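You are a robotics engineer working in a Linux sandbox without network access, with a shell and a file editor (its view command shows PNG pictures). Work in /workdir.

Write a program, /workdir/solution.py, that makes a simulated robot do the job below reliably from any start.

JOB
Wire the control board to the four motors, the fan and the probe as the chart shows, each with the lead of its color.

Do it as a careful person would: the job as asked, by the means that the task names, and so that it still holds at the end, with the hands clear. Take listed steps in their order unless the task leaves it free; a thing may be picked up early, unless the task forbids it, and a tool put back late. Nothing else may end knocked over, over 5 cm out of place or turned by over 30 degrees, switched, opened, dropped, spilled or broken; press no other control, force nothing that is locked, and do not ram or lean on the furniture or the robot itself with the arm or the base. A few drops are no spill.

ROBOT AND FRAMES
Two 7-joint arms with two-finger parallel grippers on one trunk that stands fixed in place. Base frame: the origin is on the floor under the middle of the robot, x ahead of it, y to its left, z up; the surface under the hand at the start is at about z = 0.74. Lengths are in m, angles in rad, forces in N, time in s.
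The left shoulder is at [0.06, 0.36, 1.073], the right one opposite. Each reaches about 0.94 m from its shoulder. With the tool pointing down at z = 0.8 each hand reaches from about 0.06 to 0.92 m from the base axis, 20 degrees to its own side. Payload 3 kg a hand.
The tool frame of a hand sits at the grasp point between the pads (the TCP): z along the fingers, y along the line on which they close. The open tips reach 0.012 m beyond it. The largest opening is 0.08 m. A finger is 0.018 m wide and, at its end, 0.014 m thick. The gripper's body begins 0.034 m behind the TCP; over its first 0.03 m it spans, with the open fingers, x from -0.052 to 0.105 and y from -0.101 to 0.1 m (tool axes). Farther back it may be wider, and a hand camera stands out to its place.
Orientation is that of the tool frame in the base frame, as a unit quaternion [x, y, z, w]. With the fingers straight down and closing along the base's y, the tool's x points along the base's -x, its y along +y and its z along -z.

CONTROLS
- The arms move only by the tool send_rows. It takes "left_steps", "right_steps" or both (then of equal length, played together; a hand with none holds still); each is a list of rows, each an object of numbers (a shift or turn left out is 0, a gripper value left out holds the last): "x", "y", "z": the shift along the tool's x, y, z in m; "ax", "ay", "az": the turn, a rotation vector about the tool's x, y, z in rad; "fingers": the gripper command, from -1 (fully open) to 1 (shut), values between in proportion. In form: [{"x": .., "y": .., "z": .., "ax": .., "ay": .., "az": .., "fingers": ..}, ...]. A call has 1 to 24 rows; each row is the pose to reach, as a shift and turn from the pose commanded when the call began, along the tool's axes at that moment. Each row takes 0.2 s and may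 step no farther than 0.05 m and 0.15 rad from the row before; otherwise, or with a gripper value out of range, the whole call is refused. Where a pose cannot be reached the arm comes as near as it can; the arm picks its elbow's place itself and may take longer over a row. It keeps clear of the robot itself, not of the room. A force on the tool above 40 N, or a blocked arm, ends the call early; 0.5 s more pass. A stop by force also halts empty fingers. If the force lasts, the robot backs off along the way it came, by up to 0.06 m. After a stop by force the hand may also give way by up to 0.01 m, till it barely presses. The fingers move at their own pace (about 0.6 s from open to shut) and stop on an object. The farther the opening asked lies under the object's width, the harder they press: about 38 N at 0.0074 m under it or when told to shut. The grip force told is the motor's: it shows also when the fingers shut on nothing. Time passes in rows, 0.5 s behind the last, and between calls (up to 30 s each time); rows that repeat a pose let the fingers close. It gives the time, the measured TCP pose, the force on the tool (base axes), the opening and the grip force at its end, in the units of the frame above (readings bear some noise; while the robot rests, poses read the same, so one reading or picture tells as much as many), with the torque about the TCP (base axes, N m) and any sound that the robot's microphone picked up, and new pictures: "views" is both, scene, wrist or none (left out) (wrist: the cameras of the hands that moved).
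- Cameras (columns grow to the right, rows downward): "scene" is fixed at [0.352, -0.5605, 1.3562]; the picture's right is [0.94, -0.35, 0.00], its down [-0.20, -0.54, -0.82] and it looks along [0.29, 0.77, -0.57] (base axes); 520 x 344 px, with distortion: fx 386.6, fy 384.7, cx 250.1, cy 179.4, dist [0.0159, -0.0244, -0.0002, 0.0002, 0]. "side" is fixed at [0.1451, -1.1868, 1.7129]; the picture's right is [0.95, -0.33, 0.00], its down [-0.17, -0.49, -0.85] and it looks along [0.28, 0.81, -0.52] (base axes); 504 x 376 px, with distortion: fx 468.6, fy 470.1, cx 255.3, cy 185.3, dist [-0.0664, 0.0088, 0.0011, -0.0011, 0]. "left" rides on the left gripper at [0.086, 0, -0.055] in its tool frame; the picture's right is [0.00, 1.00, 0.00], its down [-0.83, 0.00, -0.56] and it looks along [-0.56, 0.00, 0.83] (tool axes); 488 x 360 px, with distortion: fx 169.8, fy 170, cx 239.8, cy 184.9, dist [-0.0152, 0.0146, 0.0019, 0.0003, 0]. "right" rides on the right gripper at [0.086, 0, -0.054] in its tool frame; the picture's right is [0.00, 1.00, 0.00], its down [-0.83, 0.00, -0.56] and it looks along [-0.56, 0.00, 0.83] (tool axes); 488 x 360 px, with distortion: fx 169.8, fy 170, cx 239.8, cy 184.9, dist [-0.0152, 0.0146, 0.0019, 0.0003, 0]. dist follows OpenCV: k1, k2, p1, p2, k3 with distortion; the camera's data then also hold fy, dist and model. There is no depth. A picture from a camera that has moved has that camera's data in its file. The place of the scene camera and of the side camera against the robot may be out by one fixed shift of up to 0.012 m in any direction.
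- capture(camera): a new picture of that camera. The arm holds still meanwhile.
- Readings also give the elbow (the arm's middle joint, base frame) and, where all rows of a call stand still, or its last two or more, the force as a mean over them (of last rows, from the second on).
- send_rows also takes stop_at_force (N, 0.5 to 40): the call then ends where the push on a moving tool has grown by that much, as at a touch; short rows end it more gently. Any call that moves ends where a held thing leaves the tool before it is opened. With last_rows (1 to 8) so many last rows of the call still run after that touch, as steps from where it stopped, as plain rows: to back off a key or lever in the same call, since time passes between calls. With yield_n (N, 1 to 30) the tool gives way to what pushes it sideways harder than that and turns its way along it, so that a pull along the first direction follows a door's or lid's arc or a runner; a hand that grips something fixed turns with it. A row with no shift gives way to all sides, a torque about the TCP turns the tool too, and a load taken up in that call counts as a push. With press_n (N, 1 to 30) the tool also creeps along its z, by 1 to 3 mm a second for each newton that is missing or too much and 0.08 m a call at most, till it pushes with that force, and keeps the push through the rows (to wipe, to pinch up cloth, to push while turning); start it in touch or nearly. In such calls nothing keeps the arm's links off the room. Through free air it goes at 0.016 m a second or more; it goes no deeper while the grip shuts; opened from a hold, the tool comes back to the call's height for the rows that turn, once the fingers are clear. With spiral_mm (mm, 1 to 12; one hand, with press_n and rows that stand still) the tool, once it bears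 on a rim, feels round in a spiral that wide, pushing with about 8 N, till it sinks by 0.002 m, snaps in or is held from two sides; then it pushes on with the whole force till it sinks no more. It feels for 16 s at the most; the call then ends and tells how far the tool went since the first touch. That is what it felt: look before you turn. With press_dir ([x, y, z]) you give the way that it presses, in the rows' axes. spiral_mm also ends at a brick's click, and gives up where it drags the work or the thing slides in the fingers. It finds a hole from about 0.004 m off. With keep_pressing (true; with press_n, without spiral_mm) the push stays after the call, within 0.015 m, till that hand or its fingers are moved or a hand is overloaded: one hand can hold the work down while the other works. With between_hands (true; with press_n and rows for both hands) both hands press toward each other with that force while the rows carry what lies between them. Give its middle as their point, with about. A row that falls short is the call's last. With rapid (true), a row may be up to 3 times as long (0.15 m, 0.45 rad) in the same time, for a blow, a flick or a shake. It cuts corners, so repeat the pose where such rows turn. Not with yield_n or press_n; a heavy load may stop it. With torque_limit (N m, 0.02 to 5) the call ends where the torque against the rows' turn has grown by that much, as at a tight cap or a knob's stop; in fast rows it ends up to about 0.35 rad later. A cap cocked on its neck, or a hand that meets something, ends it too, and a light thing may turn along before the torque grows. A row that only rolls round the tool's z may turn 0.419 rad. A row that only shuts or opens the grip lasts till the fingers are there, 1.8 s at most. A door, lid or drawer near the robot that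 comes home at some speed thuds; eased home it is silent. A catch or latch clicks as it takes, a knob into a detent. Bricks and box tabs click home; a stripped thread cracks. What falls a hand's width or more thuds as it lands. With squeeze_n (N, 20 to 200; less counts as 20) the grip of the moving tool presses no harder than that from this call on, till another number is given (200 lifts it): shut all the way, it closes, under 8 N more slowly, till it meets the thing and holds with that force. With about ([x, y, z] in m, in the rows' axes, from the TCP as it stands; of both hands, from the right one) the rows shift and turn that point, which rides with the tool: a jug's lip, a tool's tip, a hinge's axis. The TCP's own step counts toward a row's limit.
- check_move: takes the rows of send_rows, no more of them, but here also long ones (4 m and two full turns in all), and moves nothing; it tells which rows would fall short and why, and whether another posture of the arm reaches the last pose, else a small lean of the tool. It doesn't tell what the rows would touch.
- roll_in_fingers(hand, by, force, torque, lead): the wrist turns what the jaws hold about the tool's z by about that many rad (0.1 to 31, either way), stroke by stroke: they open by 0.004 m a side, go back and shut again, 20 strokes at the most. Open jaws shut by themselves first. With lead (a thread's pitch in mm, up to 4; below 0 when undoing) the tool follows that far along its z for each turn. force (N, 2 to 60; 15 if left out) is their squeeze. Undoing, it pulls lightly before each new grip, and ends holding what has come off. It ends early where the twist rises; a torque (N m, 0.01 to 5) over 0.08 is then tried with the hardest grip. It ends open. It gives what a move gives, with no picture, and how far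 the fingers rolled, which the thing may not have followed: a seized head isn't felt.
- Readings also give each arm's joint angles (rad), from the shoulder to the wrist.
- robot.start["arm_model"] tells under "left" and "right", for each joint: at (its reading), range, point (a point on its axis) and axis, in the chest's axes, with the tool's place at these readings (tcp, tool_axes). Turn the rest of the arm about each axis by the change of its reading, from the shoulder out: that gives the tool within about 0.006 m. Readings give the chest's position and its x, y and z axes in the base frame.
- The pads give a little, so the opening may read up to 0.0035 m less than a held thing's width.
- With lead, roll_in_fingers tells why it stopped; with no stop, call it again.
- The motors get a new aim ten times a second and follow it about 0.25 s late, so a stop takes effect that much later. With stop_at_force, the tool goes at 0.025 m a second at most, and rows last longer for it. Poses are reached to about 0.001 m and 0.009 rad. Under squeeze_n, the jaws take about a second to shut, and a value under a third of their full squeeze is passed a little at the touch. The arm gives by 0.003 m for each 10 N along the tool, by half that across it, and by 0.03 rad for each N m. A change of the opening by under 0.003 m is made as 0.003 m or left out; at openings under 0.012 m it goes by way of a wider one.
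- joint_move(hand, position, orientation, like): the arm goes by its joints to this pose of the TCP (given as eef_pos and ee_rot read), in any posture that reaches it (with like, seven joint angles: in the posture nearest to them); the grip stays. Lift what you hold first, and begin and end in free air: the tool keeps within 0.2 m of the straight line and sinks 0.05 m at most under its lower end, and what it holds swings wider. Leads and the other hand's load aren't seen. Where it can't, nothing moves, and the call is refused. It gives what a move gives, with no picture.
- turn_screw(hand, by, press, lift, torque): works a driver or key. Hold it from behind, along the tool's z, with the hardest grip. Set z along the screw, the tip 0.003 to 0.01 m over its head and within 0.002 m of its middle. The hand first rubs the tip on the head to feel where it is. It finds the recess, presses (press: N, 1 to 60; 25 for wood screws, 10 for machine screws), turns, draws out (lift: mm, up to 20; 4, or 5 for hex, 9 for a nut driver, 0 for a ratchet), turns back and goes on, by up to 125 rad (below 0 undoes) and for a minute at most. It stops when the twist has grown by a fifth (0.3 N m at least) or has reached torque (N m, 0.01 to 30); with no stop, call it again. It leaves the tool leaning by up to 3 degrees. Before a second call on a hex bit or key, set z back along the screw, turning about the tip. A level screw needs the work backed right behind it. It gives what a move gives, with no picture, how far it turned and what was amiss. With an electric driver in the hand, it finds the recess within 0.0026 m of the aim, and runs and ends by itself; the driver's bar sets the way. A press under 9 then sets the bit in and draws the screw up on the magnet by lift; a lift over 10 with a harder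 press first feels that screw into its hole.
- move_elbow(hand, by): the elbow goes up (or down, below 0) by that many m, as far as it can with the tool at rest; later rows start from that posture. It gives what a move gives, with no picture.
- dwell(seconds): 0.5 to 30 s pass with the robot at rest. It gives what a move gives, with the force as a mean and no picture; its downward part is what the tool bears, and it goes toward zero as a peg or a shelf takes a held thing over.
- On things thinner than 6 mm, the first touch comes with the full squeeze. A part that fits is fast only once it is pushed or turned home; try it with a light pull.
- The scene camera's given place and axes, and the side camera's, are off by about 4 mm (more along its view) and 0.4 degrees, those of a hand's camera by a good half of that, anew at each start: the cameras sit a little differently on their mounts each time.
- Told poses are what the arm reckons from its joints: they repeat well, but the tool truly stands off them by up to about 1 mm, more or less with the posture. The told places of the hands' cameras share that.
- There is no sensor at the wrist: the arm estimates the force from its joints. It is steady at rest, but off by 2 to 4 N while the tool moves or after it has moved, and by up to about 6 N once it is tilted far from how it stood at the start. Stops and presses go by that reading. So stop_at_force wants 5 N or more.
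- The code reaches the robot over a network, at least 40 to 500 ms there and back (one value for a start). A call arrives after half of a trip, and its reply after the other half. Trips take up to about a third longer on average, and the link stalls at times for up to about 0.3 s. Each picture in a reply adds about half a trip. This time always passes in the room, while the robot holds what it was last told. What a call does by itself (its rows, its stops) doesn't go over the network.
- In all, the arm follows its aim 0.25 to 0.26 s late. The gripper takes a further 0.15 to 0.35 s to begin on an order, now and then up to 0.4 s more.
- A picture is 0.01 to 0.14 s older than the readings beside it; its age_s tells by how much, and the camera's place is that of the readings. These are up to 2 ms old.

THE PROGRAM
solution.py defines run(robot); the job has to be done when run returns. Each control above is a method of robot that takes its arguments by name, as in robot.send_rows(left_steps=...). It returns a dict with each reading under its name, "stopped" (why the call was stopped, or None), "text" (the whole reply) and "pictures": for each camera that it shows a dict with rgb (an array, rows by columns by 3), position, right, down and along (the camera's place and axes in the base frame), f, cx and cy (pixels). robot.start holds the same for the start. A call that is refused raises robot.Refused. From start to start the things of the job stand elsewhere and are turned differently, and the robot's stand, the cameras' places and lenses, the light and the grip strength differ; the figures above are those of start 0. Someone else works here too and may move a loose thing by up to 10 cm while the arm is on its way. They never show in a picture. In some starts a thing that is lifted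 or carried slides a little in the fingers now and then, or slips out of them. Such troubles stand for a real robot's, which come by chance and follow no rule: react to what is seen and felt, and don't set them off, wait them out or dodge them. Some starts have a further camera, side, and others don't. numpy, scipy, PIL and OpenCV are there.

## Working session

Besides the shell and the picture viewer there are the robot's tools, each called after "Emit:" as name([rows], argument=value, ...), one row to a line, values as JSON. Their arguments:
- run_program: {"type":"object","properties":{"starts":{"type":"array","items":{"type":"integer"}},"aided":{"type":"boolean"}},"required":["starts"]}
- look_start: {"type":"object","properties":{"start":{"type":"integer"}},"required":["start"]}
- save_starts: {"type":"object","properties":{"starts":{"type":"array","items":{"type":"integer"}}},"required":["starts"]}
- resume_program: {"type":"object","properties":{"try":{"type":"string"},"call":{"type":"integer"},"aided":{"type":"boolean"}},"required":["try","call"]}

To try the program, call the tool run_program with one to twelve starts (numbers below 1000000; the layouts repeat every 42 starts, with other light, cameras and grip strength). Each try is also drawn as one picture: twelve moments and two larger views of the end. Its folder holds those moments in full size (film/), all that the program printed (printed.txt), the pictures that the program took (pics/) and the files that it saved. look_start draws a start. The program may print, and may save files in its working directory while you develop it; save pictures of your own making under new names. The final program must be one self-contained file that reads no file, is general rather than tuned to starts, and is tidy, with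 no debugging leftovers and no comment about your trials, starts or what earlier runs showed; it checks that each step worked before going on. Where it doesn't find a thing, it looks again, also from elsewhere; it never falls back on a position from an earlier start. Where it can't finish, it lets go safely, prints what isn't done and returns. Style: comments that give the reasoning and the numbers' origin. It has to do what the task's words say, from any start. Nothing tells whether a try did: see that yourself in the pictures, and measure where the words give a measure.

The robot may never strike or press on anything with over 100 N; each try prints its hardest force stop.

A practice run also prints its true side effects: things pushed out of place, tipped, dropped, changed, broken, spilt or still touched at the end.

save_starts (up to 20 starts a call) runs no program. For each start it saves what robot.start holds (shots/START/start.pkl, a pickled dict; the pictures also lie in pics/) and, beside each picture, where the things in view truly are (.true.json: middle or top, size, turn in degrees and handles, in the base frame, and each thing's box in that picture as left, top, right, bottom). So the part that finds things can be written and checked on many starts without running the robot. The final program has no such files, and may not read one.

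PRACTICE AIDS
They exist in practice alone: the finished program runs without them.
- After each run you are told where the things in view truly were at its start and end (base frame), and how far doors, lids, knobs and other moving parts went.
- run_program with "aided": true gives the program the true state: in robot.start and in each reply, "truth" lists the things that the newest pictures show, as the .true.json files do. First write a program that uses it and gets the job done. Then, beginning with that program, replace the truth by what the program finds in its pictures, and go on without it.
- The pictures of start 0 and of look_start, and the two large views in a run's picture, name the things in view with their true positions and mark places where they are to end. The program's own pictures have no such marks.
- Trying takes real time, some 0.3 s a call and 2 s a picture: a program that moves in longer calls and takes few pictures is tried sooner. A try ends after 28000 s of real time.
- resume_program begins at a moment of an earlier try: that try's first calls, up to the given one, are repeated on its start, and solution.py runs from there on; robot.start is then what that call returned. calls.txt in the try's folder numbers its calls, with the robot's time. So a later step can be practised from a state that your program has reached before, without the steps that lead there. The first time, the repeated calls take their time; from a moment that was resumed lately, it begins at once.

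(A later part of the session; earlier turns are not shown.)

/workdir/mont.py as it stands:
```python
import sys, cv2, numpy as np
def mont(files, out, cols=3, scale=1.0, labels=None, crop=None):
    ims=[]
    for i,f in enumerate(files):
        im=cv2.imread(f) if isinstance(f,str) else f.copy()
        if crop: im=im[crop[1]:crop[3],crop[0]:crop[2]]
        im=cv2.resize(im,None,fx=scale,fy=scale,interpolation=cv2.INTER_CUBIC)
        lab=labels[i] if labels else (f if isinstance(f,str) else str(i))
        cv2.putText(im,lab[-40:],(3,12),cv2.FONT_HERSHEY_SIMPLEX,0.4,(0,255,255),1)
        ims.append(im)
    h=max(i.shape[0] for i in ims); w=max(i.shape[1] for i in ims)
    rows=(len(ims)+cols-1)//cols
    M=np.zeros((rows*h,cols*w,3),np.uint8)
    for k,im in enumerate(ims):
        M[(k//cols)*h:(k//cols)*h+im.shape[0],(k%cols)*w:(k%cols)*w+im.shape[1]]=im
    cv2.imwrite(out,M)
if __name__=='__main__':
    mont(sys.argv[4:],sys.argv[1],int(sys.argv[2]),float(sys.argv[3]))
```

View /workdir/runs/048_start596177/film.png

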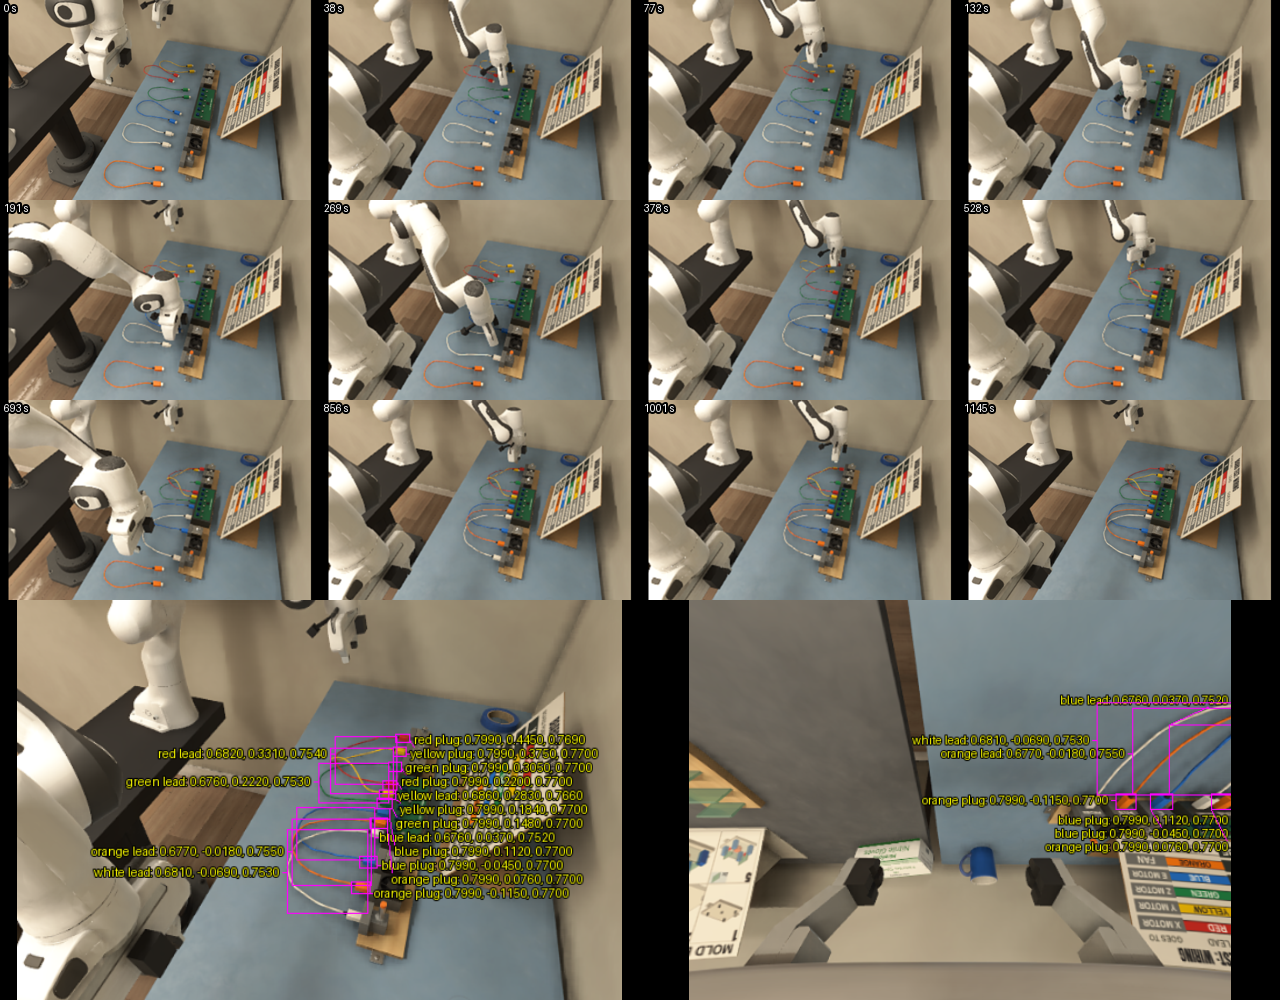

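```bash
cd /workdir && cat > endpics.py <<'EOF'
import sys,glob,cv2
from mont import mont
run=int(sys.argv[1]); D=sorted(glob.glob(f'runs/{run:03d}_*'))
for k in range(0,len(D),6):
    ims=[];lab=[]
    for d in D[k:k+6]:
        P=sorted(glob.glob(d+'/pics/*_left.png')+glob.glob(d+'/pics/*_right.png'),key=lambda p:int(p.split('/')[-1].split('_')[0]))
        for p in (P[-8],P[-5],P[-2]):
            ims.append(cv2.imread(p)[::-1,::-1][120:300,40:450].copy()); lab.append(d.split('start')[1])
    mont(ims,f'tmp/e{k//6}.png',3,1.4,labels=lab)
EOF
python endpics.py 48
```

```text
(no output)
```

View /workdir/tmp/e0.png

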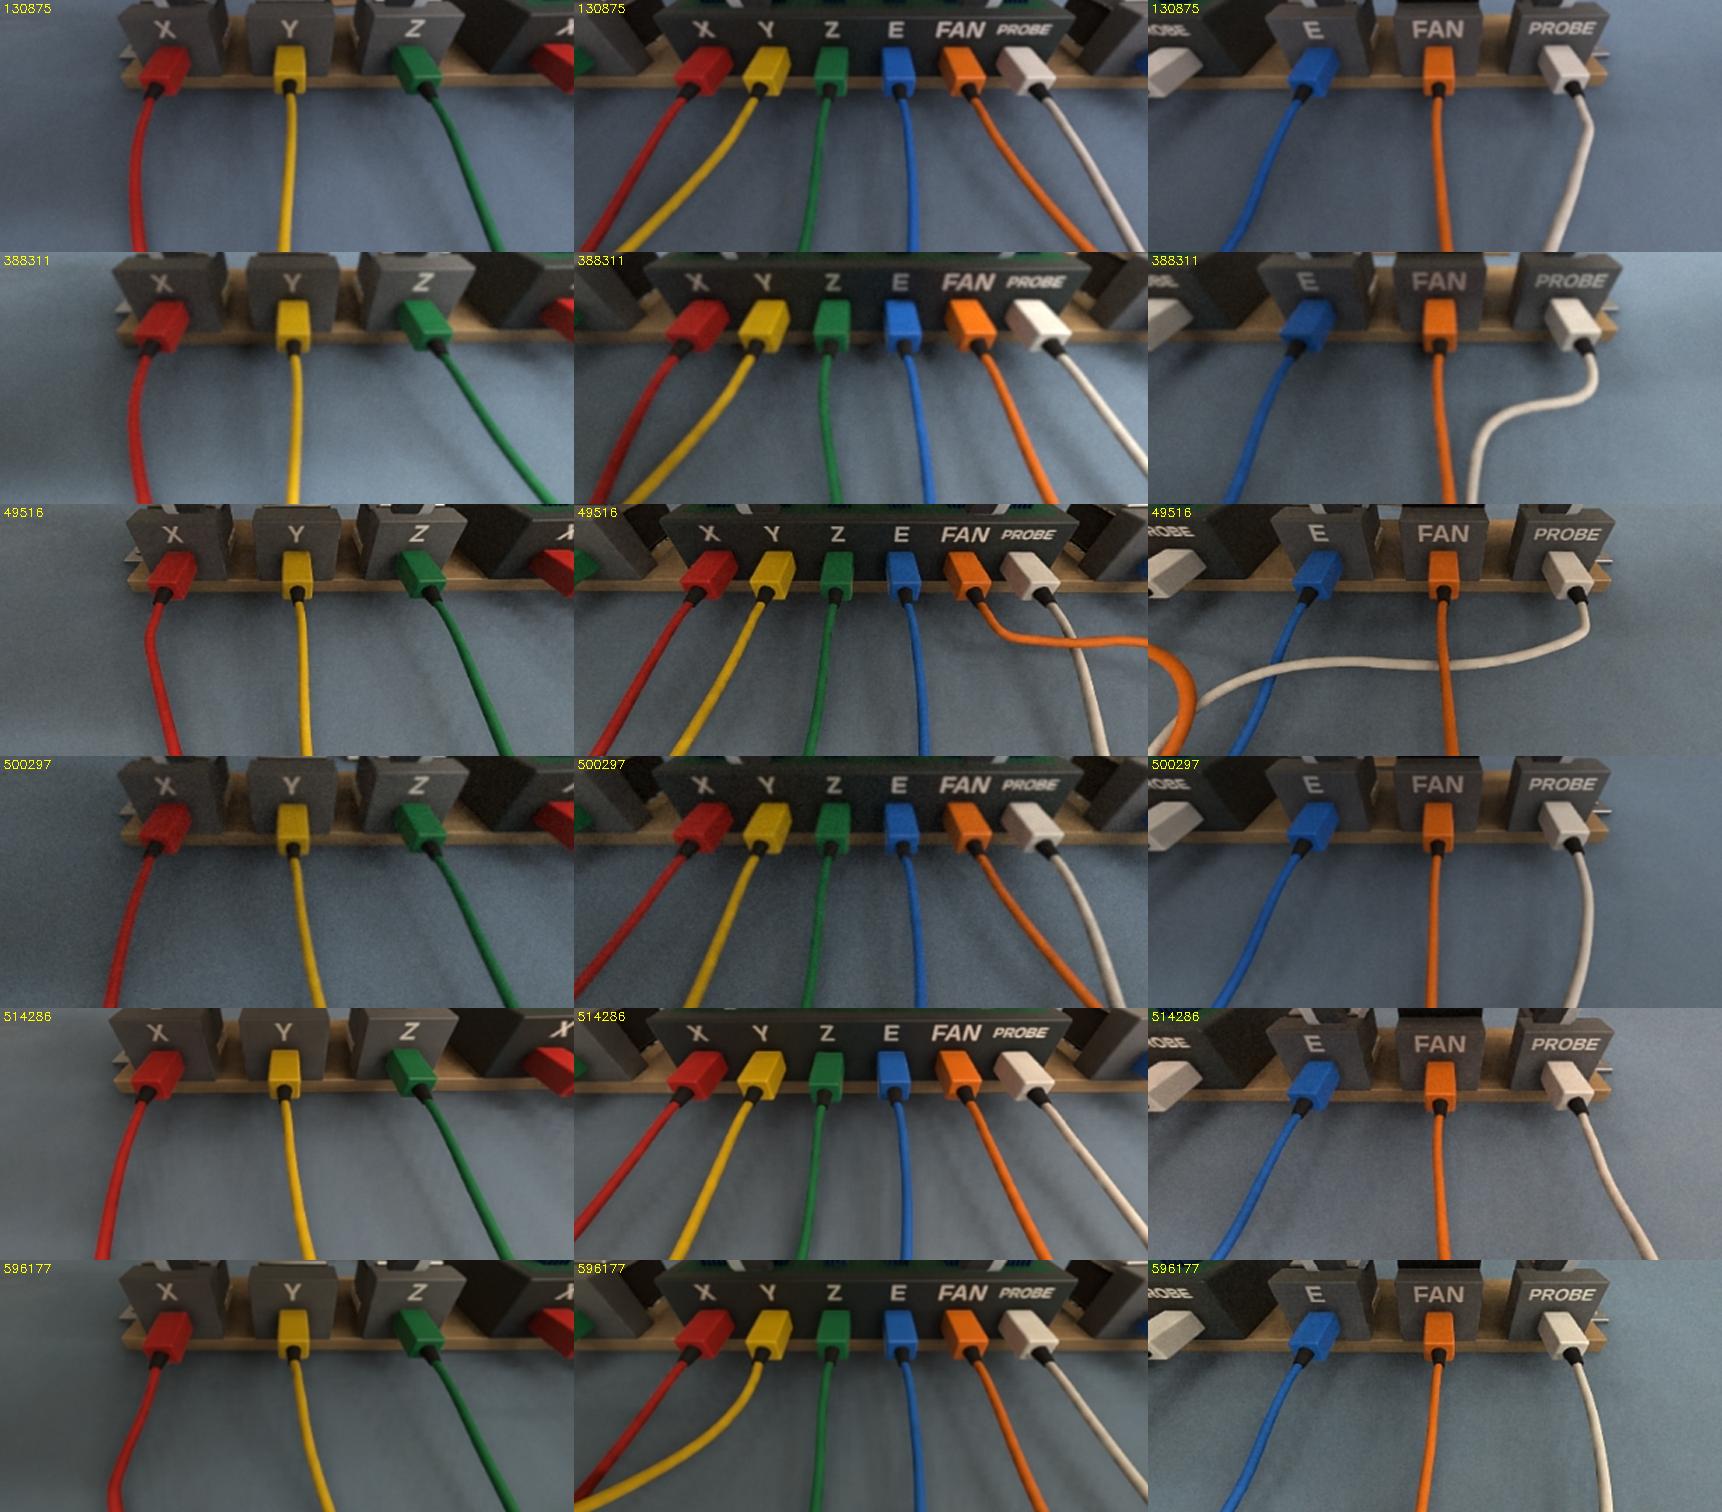

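View /workdir/tmp/e1.png

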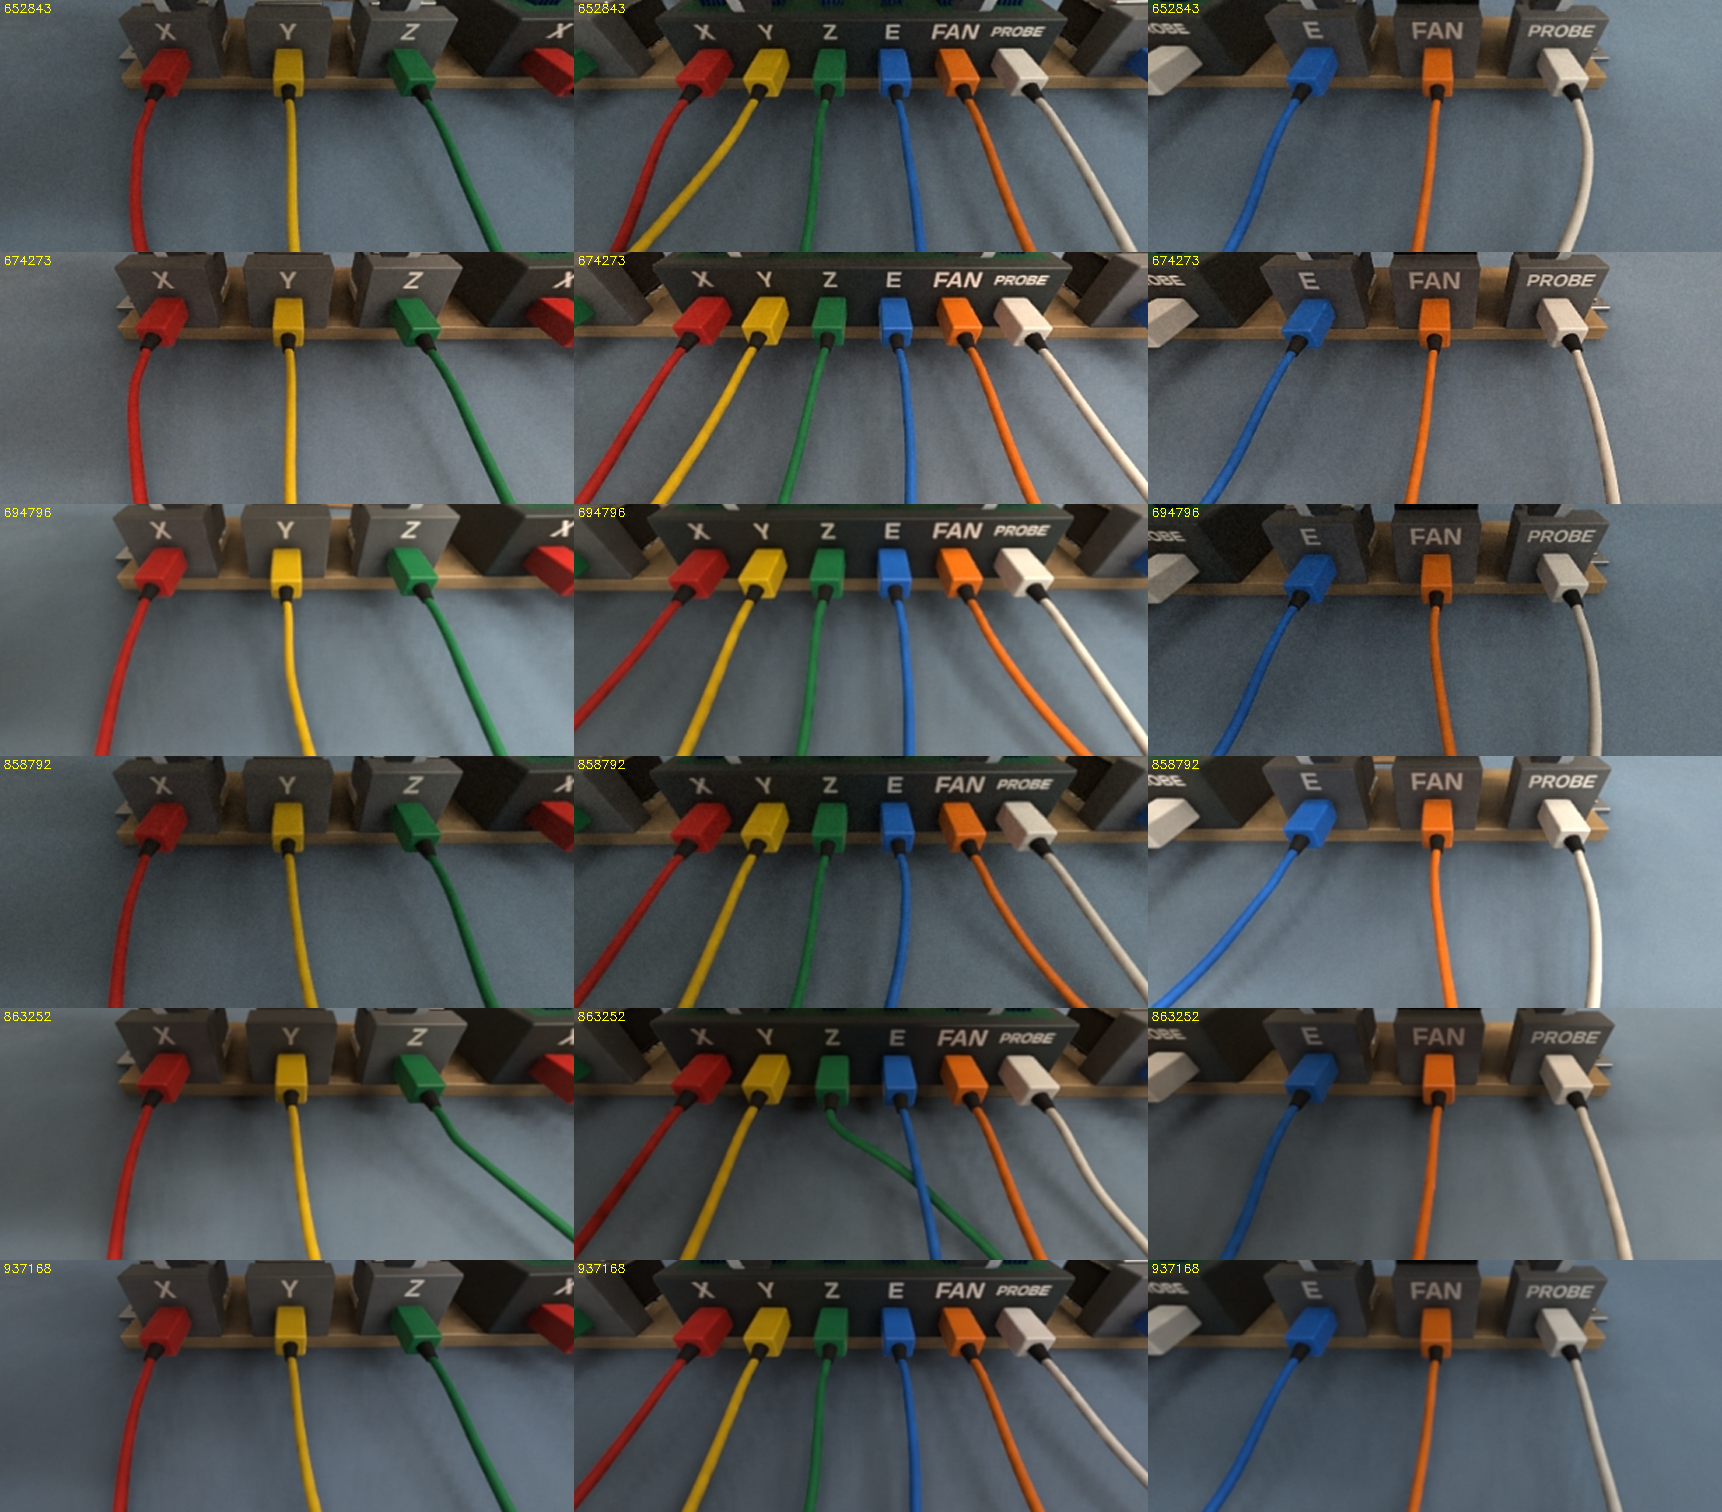

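```bash
cd /workdir && cmp solution.py tmp/final_run48.py && echo same; sed -n 20,45p runs/048_start596177/calls.txt | cut -c1-220; cat runs/048_*/calls.txt | grep -o -i "thud\|pop\|slip[a-z]*\|left the[a-z ]*\|snap" | sort | uniq -c
```

```text
same
20 54.3 s send_rows
21 55.7 s send_rows
22 58.6 s send_rows
23 61.0 s send_rows
24 61.7 s send_rows
25 63.1 s send_rows
26 64.5 s send_rows
27 66.9 s send_rows
28 72.3 s send_rows
29 74.4 s send_rows
30 76.0 s send_rows
31 77.4 s joint_move
32 79.6 s send_rows
33 81.1 s send_rows
34 82.7 s send_rows
35 84.1 s send_rows
36 88.3 s send_rows
37 89.7 s send_rows
38 92.6 s send_rows
39 97.5 s send_rows
40 99.1 s send_rows
41 100.7 s send_rows
42 103.7 s send_rows
43 106.4 s send_rows
44 108.2 s send_rows
45 109.5 s send_rows
```

Emit:
run_program(starts=[605841,137468,528444,782653,806779,211330,105970,370810,952071,180468,996321,710273])

```text
start 605841: the program ran to its end; ended at 860 s after 294 calls; force stops 0; side effects: none; picture: runs/049_start605841/film.png
truly, at the start (base frame, m): red lead middle [0.623, 0.291, 0.744]; red plug middle [0.747, 0.328, 0.747], turned -57.0 degrees; red plug middle [0.717, 0.38, 0.747], turned -62.0 degrees; yellow lead middle [0.612, 0.501, 0.743]; yellow plug middle [0.74, 0.477, 0.747], turned -87.0 degrees; yellow plug middle [0.737, 0.537, 0.747], turned -87.0 degrees; green lead middle [0.577, 0.271, 0.743]; green plug middle [0.663, 0.166, 0.747], turned -130.0 degrees; green plug middle [0.706, 0.242, 0.747], turned -116.0 degrees; blue lead middle [0.59, 0.073, 0.743]; blue plug middle [0.714, 0.11, 0.747], turned -87.0 degrees; blue plug middle [0.717, 0.05, 0.747], turned -87.0 degrees; orange lead middle [0.577, -0.144, 0.744]; orange plug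 middle [0.716, -0.163, 0.747], turned -104.0 degrees; orange plug middle [0.678, -0.197, 0.747], turned -105.0 degrees; white lead middle [0.599, -0.056, 0.743]
truly, at the end (base frame, m): red lead middle [0.683, 0.367, 0.754]; red plug middle [0.799, 0.27, 0.77], turned -90.0 degrees; red plug middle [0.799, 0.495, 0.77], turned -89.0 degrees; yellow lead middle [0.678, 0.345, 0.754]; yellow plug middle [0.799, 0.234, 0.77], turned -90.0 degrees; yellow plug middle [0.799, 0.425, 0.77], turned -90.0 degrees; green lead middle [0.676, 0.274, 0.752]; green plug middle [0.799, 0.198, 0.77], turned -90.0 degrees; green plug middle [0.799, 0.355, 0.77], turned -90.0 degrees; blue lead middle [0.676, 0.073, 0.752]; blue plug middle [0.799, 0.162, 0.77], turned -90.0 degrees; blue plug middle [0.799, 0.005, 0.77], turned -90.0 degrees; orange lead middle [0.677, 0.033, 0.755]; orange plug middle [0.799, 0.126, 0.77], turned -90.0 degrees; orange plug middle [0.799, -0.065, 0.77], turned -90.0 degrees; white lead middle [0.681, -0.02, 0.754]
Trying again: the fingers shut on nothing.
All leads are plugged in.

start 137468: the program ran to its end; ended at 922 s after 318 calls; force stops 0; side effects: none; picture: runs/049_start137468/film.png
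truly, at the start (base frame, m): red lead middle [0.509, 0.434, 0.743]; red plug middle [0.633, 0.383, 0.747], turned -99.0 degrees; red plug middle [0.634, 0.445, 0.747], turned -103.0 degrees; yellow lead middle [0.559, 0.517, 0.744]; yellow plug middle [0.688, 0.523, 0.747], turned -75.0 degrees; yellow plug middle [0.673, 0.581, 0.747], turned -75.0 degrees; green lead middle [0.593, 0.247, 0.743]; green plug middle [0.714, 0.2, 0.747], turned -98.0 degrees; green plug middle [0.722, 0.259, 0.747], turned -98.0 degrees; blue lead middle [0.552, 0.101, 0.743]; blue plug middle [0.677, 0.136, 0.747], turned -88.0 degrees; blue plug middle [0.679, 0.076, 0.747], turned -88.0 degrees; orange lead middle [0.51, -0.103, 0.745]; orange plug middle [0.637, -0.094, 0.747], turned -96.0 degrees; orange plug middle [0.632, -0.153, 0.747], turned -97.0 degrees; white lead middle [0.489, -0.026, 0.743]
truly, at the end (base frame, m): red lead middle [0.671, 0.341, 0.759]; red plug middle [0.749, 0.27, 0.77], turned -90.0 degrees; red plug middle [0.749, 0.494, 0.77], turned -87.0 degrees; yellow lead middle [0.648, 0.349, 0.763]; yellow plug middle [0.749, 0.234, 0.77], turned -90.0 degrees; yellow plug middle [0.749, 0.425, 0.77], turned -90.0 degrees; green lead middle [0.626, 0.274, 0.751]; green plug middle [0.749, 0.198, 0.77], turned -90.0 degrees; green plug middle [0.749, 0.355, 0.77], turned -90.0 degrees; blue lead middle [0.626, 0.087, 0.753]; blue plug middle [0.749, 0.162, 0.77], turned -90.0 degrees; blue plug middle [0.749, 0.005, 0.77], turned -90.0 degrees; orange lead middle [0.628, 0.028, 0.755]; orange plug middle [0.749, 0.126, 0.77], turned -90.0 degrees; orange plug middle [0.749, -0.065, 0.77], turned -90.0 degrees; white lead middle [0.631, -0.019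, 0.752]
Trying again: another cord is caught between the fingers.
All leads are plugged in.

start 528444: the program ran to its end; ended at 726 s after 270 calls; force stops 0; side effects: none; picture: runs/049_start528444/film.png
truly, at the start (base frame, m): red lead middle [0.51, 0.367, 0.743]; red plug middle [0.639, 0.369, 0.747], turned -76.0 degrees; red plug middle [0.625, 0.427, 0.747], turned -76.0 degrees; yellow lead middle [0.472, 0.539, 0.742]; yellow plug middle [0.594, 0.495, 0.747], turned -96.0 degrees; yellow plug middle [0.6, 0.555, 0.747], turned -96.0 degrees; green lead middle [0.516, 0.151, 0.743]; green plug middle [0.641, 0.186, 0.747], turned -61.0 degrees; green plug middle [0.612, 0.239, 0.747], turned -61.0 degrees; blue lead middle [0.582, 0.196, 0.748]; blue plug middle [0.702, 0.161, 0.747], turned -114.0 degrees; blue plug middle [0.677, 0.106, 0.747], turned -114.0 degrees; orange lead middle [0.544, -0.172, 0.743]; orange plug middle [0.666, -0.129, 0.747], turned -84.0 degrees; orange plug middle [0.672, -0.189, 0.747], turned -84.0 degrees; white lead middle [0.479, 0.049, 0.744]
truly, at the end (base frame, m): red lead middle [0.631, 0.386, 0.752]; red plug middle [0.749, 0.27, 0.77], turned -90.0 degrees; red plug middle [0.749, 0.495, 0.77], turned -90.0 degrees; yellow lead middle [0.627, 0.326, 0.754]; yellow plug middle [0.749, 0.234, 0.77], turned -90.0 degrees; yellow plug middle [0.749, 0.425, 0.77], turned -90.0 degrees; green lead middle [0.625, 0.274, 0.753]; green plug middle [0.749, 0.198, 0.77], turned -90.0 degrees; green plug middle [0.749, 0.355, 0.77], turned -90.0 degrees; blue lead middle [0.629, 0.105, 0.756]; blue plug middle [0.749, 0.162, 0.77], turned -90.0 degrees; blue plug middle [0.749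, 0.005, 0.77], turned -90.0 degrees; orange lead middle [0.63, 0.013, 0.755]; orange plug middle [0.749, 0.126, 0.77], turned -90.0 degrees; orange plug middle [0.749, -0.065, 0.77], turned -90.0 degrees; white lead middle [0.633, -0.006, 0.753]
All leads are plugged in.

start 782653: the program ran to its end; ended at 870 s after 330 calls; force stops 0; side effects: none; picture: runs/049_start782653/film.png
truly, at the start (base frame, m): red lead middle [0.581, 0.52, 0.744]; red plug middle [0.706, 0.447, 0.747], turned -113.0 degrees; red plug middle [0.701, 0.529, 0.747], turned -104.0 degrees; yellow lead middle [0.561, 0.629, 0.743]; yellow plug middle [0.645, 0.53, 0.747], turned -123.0 degrees; yellow plug middle [0.68, 0.579, 0.747], turned -126.0 degrees; green lead middle [0.611, 0.26, 0.744]; green plug middle [0.749, 0.26, 0.747], turned -80.0 degrees; green plug middle [0.72, 0.312, 0.747], turned -81.0 degrees; blue lead middle [0.596, 0.227, 0.744]; blue plug middle [0.717, 0.18, 0.747], turned -124.0 degrees; blue plug middle [0.683, 0.131, 0.747], turned -122.0 degrees; orange lead middle [0.509, -0.072, 0.742]; orange plug middle [0.638, -0.049, 0.747], turned -92.0 degrees; orange plug middle [0.632, -0.109, 0.747], turned -93.0 degrees; white lead middle [0.628, -0.017, 0.743]
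truly, at the end (base frame, m): red lead middle [0.681, 0.434, 0.753]; red plug middle [0.799, 0.32, 0.77], turned -90.0 degrees; red plug middle [0.799, 0.545, 0.77], turned -90.0 degrees; yellow lead middle [0.677, 0.376, 0.755]; yellow plug middle [0.799, 0.284, 0.77], turned -90.0 degrees; yellow plug middle [0.799, 0.475, 0.77], turned -90.0 degrees; green lead middle [0.677, 0.315, 0.752]; green plug middle [0.799, 0.248, 0.77], turned -90.0 degrees; green plug middle [0.799, 0.405, 0.77], turned -89.0 degrees; blue lead middle [0.681, 0.157, 0.752]; blue plug middle [0.799, 0.212, 0.77], turned -90.0 degrees; blue plug middle [0.799, 0.055, 0.77], turned -90.0 degrees; orange lead middle [0.677, 0.081, 0.754]; orange plug middle [0.799, 0.176, 0.77], turned -90.0 degrees; orange plug middle [0.799, -0.015, 0.77], turned -90.0 degrees; white lead middle [0.681, 0.024, 0.753]
All leads are plugged in.

start 806779: the program ran to its end; ended at 700 s after 267 calls; force stops 0; side effects: none; picture: runs/049_start806779/film.png
truly, at the start (base frame, m): red lead middle [0.601, 0.488, 0.743]; red plug middle [0.714, 0.425, 0.747], turned -106.0 degrees; red plug middle [0.731, 0.483, 0.747], turned -106.0 degrees; yellow lead middle [0.554, 0.67, 0.743]; yellow plug middle [0.631, 0.566, 0.747], turned -130.0 degrees; yellow plug middle [0.67, 0.612, 0.747], turned -130.0 degrees; green lead middle [0.614, 0.335, 0.743]; green plug middle [0.736, 0.291, 0.747], turned -96.0 degrees; green plug middle [0.743, 0.351, 0.747], turned -96.0 degrees; blue lead middle [0.604, 0.2, 0.743]; blue plug middle [0.733, 0.213, 0.747], turned -98.0 degrees; blue plug middle [0.725, 0.154, 0.747], turned -98.0 degrees; orange lead middle [0.584, -0.138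, 0.743]; orange plug middle [0.696, -0.073, 0.747], turned -73.0 degrees; orange plug middle [0.713, -0.131, 0.747], turned -73.0 degrees; white lead middle [0.542, 0.045, 0.743]
truly, at the end (base frame, m): red lead middle [0.681, 0.434, 0.753]; red plug middle [0.799, 0.32, 0.77], turned -90.0 degrees; red plug middle [0.799, 0.545, 0.77], turned -90.0 degrees; yellow lead middle [0.677, 0.376, 0.755]; yellow plug middle [0.799, 0.284, 0.77], turned -90.0 degrees; yellow plug middle [0.799, 0.475, 0.77], turned -90.0 degrees; green lead middle [0.676, 0.325, 0.752]; green plug middle [0.799, 0.248, 0.77], turned -90.0 degrees; green plug middle [0.799, 0.405, 0.77], turned -90.0 degrees; blue lead middle [0.677, 0.148, 0.753]; blue plug middle [0.799, 0.212, 0.77], turned -90.0 degrees; blue plug middle [0.799, 0.055, 0.77], turned -90.0 degrees; orange lead middle [0.68, 0.061, 0.756]; orange plug middle [0.799, 0.176, 0.77], turned -90.0 degrees; orange plug middle [0.799, -0.015, 0.77], turned -90.0 degrees; white lead middle [0.683, 0.044, 0.754]
All leads are plugged in.

start 211330: the program ran to its end; ended at 668 s after 248 calls; force stops 0; side effects: none; picture: runs/049_start211330/film.png
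truly, at the start (base frame, m): red lead middle [0.552, 0.339, 0.745]; red plug middle [0.689, 0.344, 0.747], turned -81.0 degrees; red plug middle [0.66, 0.392, 0.747], turned -75.0 degrees; yellow lead middle [0.468, 0.447, 0.742]; yellow plug middle [0.595, 0.42, 0.747], turned -88.0 degrees; yellow plug middle [0.593, 0.48, 0.747], turned -88.0 degrees; green lead middle [0.558, 0.275, 0.743]; green plug middle [0.675, 0.218, 0.747], turned -102.0 degrees; green plug middle [0.688, 0.277, 0.747], turned -102.0 degrees; blue lead middle [0.533, 0.124, 0.743]; blue plug middle [0.661, 0.104, 0.747], turned -112.0 degrees; blue plug middle [0.638, 0.049, 0.747], turned -112.0 degrees; orange lead middle [0.514, -0.286, 0.743]; orange plug middle [0.605, -0.193, 0.747], turned -58.0 degrees; orange plug middle [0.637, -0.244, 0.747], turned -58.0 degrees; white lead middle [0.572, -0.01, 0.743]
truly, at the end (base frame, m): red lead middle [0.635, 0.315, 0.753]; red plug middle [0.749, 0.22, 0.77], turned -90.0 degrees; red plug middle [0.749, 0.445, 0.77], turned -89.0 degrees; yellow lead middle [0.627, 0.29, 0.754]; yellow plug middle [0.749, 0.184, 0.77], turned -90.0 degrees; yellow plug middle [0.749, 0.375, 0.77], turned -90.0 degrees; green lead middle [0.625, 0.23, 0.752]; green plug middle [0.749, 0.148, 0.77], turned -90.0 degrees; green plug middle [0.749, 0.305, 0.77], turned -90.0 degrees; blue lead middle [0.625, 0.038, 0.753]; blue plug middle [0.749, 0.112, 0.77], turned -90.0 degrees; blue plug middle [0.749, -0.045, 0.77], turned -90.0 degrees; orange lead middle [0.627, -0.016, 0.754]; orange plug middle [0.749, 0.076, 0.77], turned -90.0 degrees; orange plug middle [0.749, -0.115, 0.77], turned -90.0 degrees; white lead middle [0.631, -0.073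, 0.752]
All leads are plugged in.

start 105970: the program ran to its end; ended at 718 s after 243 calls; force stops 0; side effects: none; picture: runs/049_start105970/film.png
truly, at the start (base frame, m): red lead middle [0.547, 0.364, 0.743]; red plug middle [0.676, 0.351, 0.747], turned -82.0 degrees; red plug middle [0.668, 0.411, 0.747], turned -82.0 degrees; yellow lead middle [0.575, 0.541, 0.743]; yellow plug middle [0.684, 0.47, 0.747], turned -109.0 degrees; yellow plug middle [0.704, 0.527, 0.747], turned -109.0 degrees; green lead middle [0.608, 0.195, 0.744]; green plug middle [0.737, 0.203, 0.747], turned -76.0 degrees; green plug middle [0.722, 0.261, 0.747], turned -75.0 degrees; blue lead middle [0.587, 0.122, 0.744]; blue plug middle [0.718, 0.152, 0.747], turned -86.0 degrees; blue plug middle [0.708, 0.097, 0.747], turned -89.0 degrees; orange lead middle [0.565, -0.121, 0.743]; orange plug middle [0.692, -0.098, 0.747], turned -93.0 degrees; orange plug middle [0.689, -0.158, 0.747], turned -93.0 degrees; white lead middle [0.602, 0.045, 0.744]
truly, at the end (base frame, m): red lead middle [0.684, 0.368, 0.753]; red plug middle [0.799, 0.27, 0.77], turned -90.0 degrees; red plug middle [0.799, 0.495, 0.77], turned -90.0 degrees; yellow lead middle [0.679, 0.347, 0.754]; yellow plug middle [0.799, 0.234, 0.77], turned -90.0 degrees; yellow plug middle [0.799, 0.425, 0.77], turned -90.0 degrees; green lead middle [0.68, 0.251, 0.753]; green plug middle [0.799, 0.198, 0.77], turned -90.0 degrees; green plug middle [0.799, 0.355, 0.77], turned -89.0 degrees; blue lead middle [0.679, 0.097, 0.754]; blue plug middle [0.799, 0.162, 0.77], turned -90.0 degrees; blue plug middle [0.799, 0.005, 0.77], turned -90.0 degrees; orange lead middle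 [0.678, 0.02, 0.754]; orange plug middle [0.799, 0.126, 0.77], turned -90.0 degrees; orange plug middle [0.799, -0.065, 0.77], turned -90.0 degrees; white lead middle [0.685, -0.005, 0.754]
All leads are plugged in.

start 370810: the program ran to its end; ended at 841 s after 312 calls; force stops 0; side effects: none; picture: runs/049_start370810/film.png
truly, at the start (base frame, m): red lead middle [0.584, 0.336, 0.744]; red plug middle [0.705, 0.288, 0.747], turned -98.0 degrees; red plug middle [0.713, 0.348, 0.747], turned -98.0 degrees; yellow lead middle [0.624, 0.545, 0.743]; yellow plug middle [0.748, 0.504, 0.747], turned -95.0 degrees; yellow plug middle [0.753, 0.564, 0.747], turned -95.0 degrees; green lead middle [0.634, 0.269, 0.743]; green plug middle [0.761, 0.243, 0.747], turned -88.0 degrees; green plug middle [0.759, 0.303, 0.747], turned -88.0 degrees; blue lead middle [0.619, 0.132, 0.743]; blue plug middle [0.734, 0.194, 0.747], turned -75.0 degrees; blue plug middle [0.749, 0.136, 0.747], turned -75.0 degrees; orange lead middle [0.57, -0.2, 0.743]; orange plug middle [0.691, -0.153, 0.747], turned -86.0 degrees; orange plug middle [0.699, -0.213, 0.747], turned -84.0 degrees; white lead middle [0.602, -0.118, 0.744]
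truly, at the end (base frame, m): red lead middle [0.685, 0.315, 0.752]; red plug middle [0.799, 0.22, 0.769], turned -89.0 degrees; red plug middle [0.799, 0.445, 0.77], turned -90.0 degrees; yellow lead middle [0.677, 0.277, 0.754]; yellow plug middle [0.799, 0.184, 0.77], turned -90.0 degrees; yellow plug middle [0.799, 0.375, 0.77], turned -90.0 degrees; green lead middle [0.686, 0.264, 0.752]; green plug middle [0.799, 0.148, 0.769], turned -90.0 degrees; green plug middle [0.799, 0.305, 0.77], turned -90.0 degrees; blue lead middle [0.675, 0.028, 0.754]; blue plug middle [0.799, 0.112, 0.77], turned -90.0 degrees; blue plug middle [0.799, -0.045, 0.77], turned -90.0 degrees; orange lead middle [0.68, -0.031, 0.753]; orange plug middle [0.799, 0.076, 0.77], turned -90.0 degrees; orange plug middle [0.799, -0.115, 0.77], turned -90.0 degrees; white lead middle [0.681, -0.065, 0.753]
Trying again: the fingers came down on something.
All leads are plugged in.

start 952071: the program ran to its end; ended at 940 s after 324 calls; force stops 0; side effects: none; picture: runs/049_start952071/film.png
truly, at the start (base frame, m): red lead middle [0.579, 0.389, 0.743]; red plug middle [0.708, 0.374, 0.747], turned -83.0 degrees; red plug middle [0.701, 0.434, 0.747], turned -83.0 degrees; yellow lead middle [0.461, 0.63, 0.742]; yellow plug middle [0.56, 0.546, 0.747], turned -117.0 degrees; yellow plug middle [0.587, 0.6, 0.747], turned -117.0 degrees; green lead middle [0.566, 0.202, 0.743]; green plug middle [0.688, 0.246, 0.747], turned -57.0 degrees; green plug middle [0.655, 0.296, 0.747], turned -57.0 degrees; blue lead middle [0.581, 0.121, 0.744]; blue plug middle [0.686, 0.161, 0.747], turned -59.0 degrees; blue plug middle [0.717, 0.11, 0.747], turned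 -59.0 degrees; orange lead middle [0.63, -0.229, 0.743]; orange plug middle [0.735, -0.153, 0.747], turned -67.0 degrees; orange plug middle [0.758, -0.208, 0.747], turned -67.0 degrees; white lead middle [0.473, -0.005, 0.742]
truly, at the end (base frame, m): red lead middle [0.631, 0.431, 0.751]; red plug middle [0.749, 0.32, 0.77], turned -90.0 degrees; red plug middle [0.749, 0.545, 0.769], turned -90.0 degrees; yellow lead middle [0.627, 0.376, 0.755]; yellow plug middle [0.749, 0.284, 0.77], turned -90.0 degrees; yellow plug middle [0.749, 0.475, 0.77], turned -90.0 degrees; green lead middle [0.625, 0.321, 0.752]; green plug middle [0.749, 0.248, 0.77], turned -90.0 degrees; green plug middle [0.749, 0.405, 0.77], turned -90.0 degrees; blue lead middle [0.633, 0.166, 0.753]; blue plug middle [0.749, 0.212, 0.77], turned -90.0 degrees; blue plug middle [0.749, 0.055, 0.77], turned -90.0 degrees; orange lead middle [0.627, 0.082, 0.754]; orange plug middle [0.749, 0.176, 0.77], turned -90.0 degrees; orange plug middle [0.749, -0.015, 0.77], turned -90.0 degrees; white lead middle [0.632, 0.027, 0.752]
Trying again: the plug has slid in the fingers.
Trying again: the plug does not go in.
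All leads are plugged in.

start 180468: the program ran to its end; ended at 955 s after 366 calls; force stops 0; side effects: none; picture: runs/049_start180468/film.png
truly, at the start (base frame, m): red lead middle [0.539, 0.266, 0.743]; red plug middle [0.662, 0.303, 0.747], turned -62.0 degrees; red plug middle [0.636, 0.356, 0.747], turned -59.0 degrees; yellow lead middle [0.57, 0.532, 0.743]; yellow plug middle [0.691, 0.484, 0.747], turned -98.0 degrees; yellow plug middle [0.7, 0.543, 0.747], turned -98.0 degrees; green lead middle [0.615, 0.191, 0.744]; green plug middle [0.734, 0.14, 0.747], turned -101.0 degrees; green plug middle [0.745, 0.198, 0.747], turned -96.0 degrees; blue lead middle [0.636, 0.066, 0.743]; blue plug middle [0.765, 0.075, 0.747], turned -99.0 degrees; blue plug middle [0.755, 0.015, 0.747], turned -99.0 degrees; orange lead middle [0.607, -0.206, 0.743]; orange plug middle [0.73, -0.165, 0.747], turned -85.0 degrees; orange plug middle [0.735, -0.225, 0.747], turned -85.0 degrees; white lead middle [0.514, -0.075, 0.742]
truly, at the end (base frame, m): red lead middle [0.699, 0.353, 0.75]; red plug middle [0.799, 0.221, 0.769], turned -92.0 degrees; red plug middle [0.799, 0.445, 0.77], turned -89.0 degrees; yellow lead middle [0.677, 0.272, 0.753]; yellow plug middle [0.799, 0.184, 0.77], turned -90.0 degrees; yellow plug middle [0.799, 0.375, 0.77], turned -90.0 degrees; green lead middle [0.681, 0.244, 0.751]; green plug middle [0.799, 0.148, 0.77], turned -90.0 degrees; green plug middle [0.799, 0.305, 0.77], turned -90.0 degrees; blue lead middle [0.676, 0.037, 0.752]; blue plug middle [0.799, 0.112, 0.77], turned -90.0 degrees; blue plug middle [0.799, -0.045, 0.77], turned -90.0 degrees; orange lead middle [0.679,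 -0.034, 0.755]; orange plug middle [0.799, 0.076, 0.77], turned -90.0 degrees; orange plug middle [0.799, -0.115, 0.77], turned -90.0 degrees; white lead middle [0.685, -0.053, 0.754]
Trying again: the fingers came down on something.
Trying again: the fingers came down on something.
Trying again: the fingers shut on nothing.
All leads are plugged in.

start 996321: the program ran to its end; ended at 780 s after 287 calls; force stops 0; side effects: none; picture: runs/049_start996321/film.png
truly, at the start (base frame, m): red lead middle [0.578, 0.319, 0.743]; red plug middle [0.71, 0.35, 0.747], turned -68.0 degrees; red plug middle [0.674, 0.396, 0.747], turned -66.0 degrees; yellow lead middle [0.548, 0.608, 0.743]; yellow plug middle [0.65, 0.529, 0.747], turned -114.0 degrees; yellow plug middle [0.675, 0.583, 0.747], turned -114.0 degrees; green lead middle [0.595, 0.281, 0.744]; green plug middle [0.717, 0.238, 0.747], turned -96.0 degrees; green plug middle [0.725, 0.298, 0.747], turned -97.0 degrees; blue lead middle [0.512, 0.183, 0.744]; blue plug middle [0.641, 0.176, 0.747], turned -107.0 degrees; blue plug middle [0.624, 0.119, 0.747], turned -107.0 degrees; orange lead middle [0.573, -0.244, 0.743]; orange plug middle [0.681, -0.171, 0.747], turned -69.0 degrees; orange plug middle [0.702, -0.227, 0.747], turned -69.0 degrees; white lead middle [0.575, 0.073, 0.743]
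truly, at the end (base frame, m): red lead middle [0.631, 0.38, 0.752]; red plug middle [0.749, 0.27, 0.77], turned -90.0 degrees; red plug middle [0.749, 0.495, 0.77], turned -90.0 degrees; yellow lead middle [0.627, 0.326, 0.755]; yellow plug middle [0.749, 0.234, 0.77], turned -90.0 degrees; yellow plug middle [0.749, 0.425, 0.77], turned -90.0 degrees; green lead middle [0.625, 0.273, 0.753]; green plug middle [0.749, 0.198, 0.77], turned -90.0 degrees; green plug middle [0.749, 0.355, 0.77], turned -90.0 degrees; blue lead middle [0.625, 0.08, 0.753]; blue plug middle [0.749, 0.162, 0.77], turned -90.0 degrees; blue plug middle [0.749, 0.005, 0.77], turned -90.0 degrees; orange lead middle [0.627, 0.033, 0.755]; orange plug middle [0.749, 0.126, 0.77], turned -90.0 degrees; orange plug middle [0.749, -0.065, 0.77], turned -90.0 degrees; white lead middle [0.632, -0.017, 0.752]
All leads are plugged in.

start 710273: the program ran to its end; ended at 716 s after 269 calls; force stops 0; side effects: none; picture: runs/049_start710273/film.png
truly, at the start (base frame, m): red lead middle [0.636, 0.364, 0.743]; red plug middle [0.761, 0.355, 0.747], turned -87.0 degrees; red plug middle [0.758, 0.415, 0.747], turned -87.0 degrees; yellow lead middle [0.512, 0.423, 0.742]; yellow plug middle [0.64, 0.442, 0.747], turned -69.0 degrees; yellow plug middle [0.618, 0.498, 0.747], turned -69.0 degrees; green lead middle [0.574, 0.164, 0.743]; green plug middle [0.701, 0.138, 0.747], turned -88.0 degrees; green plug middle [0.699, 0.198, 0.747], turned -88.0 degrees; blue lead middle [0.637, 0.074, 0.743]; blue plug middle [0.769, 0.094, 0.747], turned -112.0 degrees; blue plug middle [0.747, 0.039, 0.747], turned -112.0 degrees; orange lead middle [0.557, -0.274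, 0.743]; orange plug middle [0.673, -0.216, 0.747], turned -76.0 degrees; orange plug middle [0.687, -0.274, 0.747], turned -76.0 degrees; white lead middle [0.541, -0.024, 0.743]
truly, at the end (base frame, m): red lead middle [0.681, 0.328, 0.753]; red plug middle [0.799, 0.22, 0.77], turned -90.0 degrees; red plug middle [0.799, 0.445, 0.77], turned -90.0 degrees; yellow lead middle [0.677, 0.277, 0.755]; yellow plug middle [0.799, 0.184, 0.77], turned -90.0 degrees; yellow plug middle [0.799, 0.375, 0.77], turned -90.0 degrees; green lead middle [0.675, 0.223, 0.752]; green plug middle [0.799, 0.148, 0.77], turned -90.0 degrees; green plug middle [0.799, 0.305, 0.77], turned -90.0 degrees; blue lead middle [0.689, -0.007, 0.754]; blue plug middle [0.799, 0.112, 0.77], turned -90.0 degrees; blue plug middle [0.799, -0.045, 0.77], turned -90.0 degrees; orange lead middle [0.677, -0.018, 0.755]; orange plug middle [0.799, 0.076, 0.77], turned -90.0 degrees; orange plug middle [0.799, -0.115, 0.77], turned -90.0 degrees; white lead middle [0.685, -0.053, 0.753]
All leads are plugged in.
```

```bash
cd /workdir; python endpics.py 49; cat runs/04[89]_*/printed.txt | sort | uniq -c; grep -l Trying runs/04[89]_*/printed.txt | wc -l; cmp solution.py tmp/final_run48.py && cmp solution.py runs/049_start710273/solution.py && echo same
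```

```text
     24 All leads are plugged in.
      3 Trying again: another cord is caught between the fingers.
      6 Trying again: the fingers came down on something.
      6 Trying again: the fingers shut on nothing.
      1 Trying again: the plug did not come up.
      1 Trying again: the plug did not get to its socket.
      1 Trying again: the plug does not go in.
      1 Trying again: the plug has slid in the fingers.
      1 Trying again: the plug is tipped in the fingers.
12
same
```

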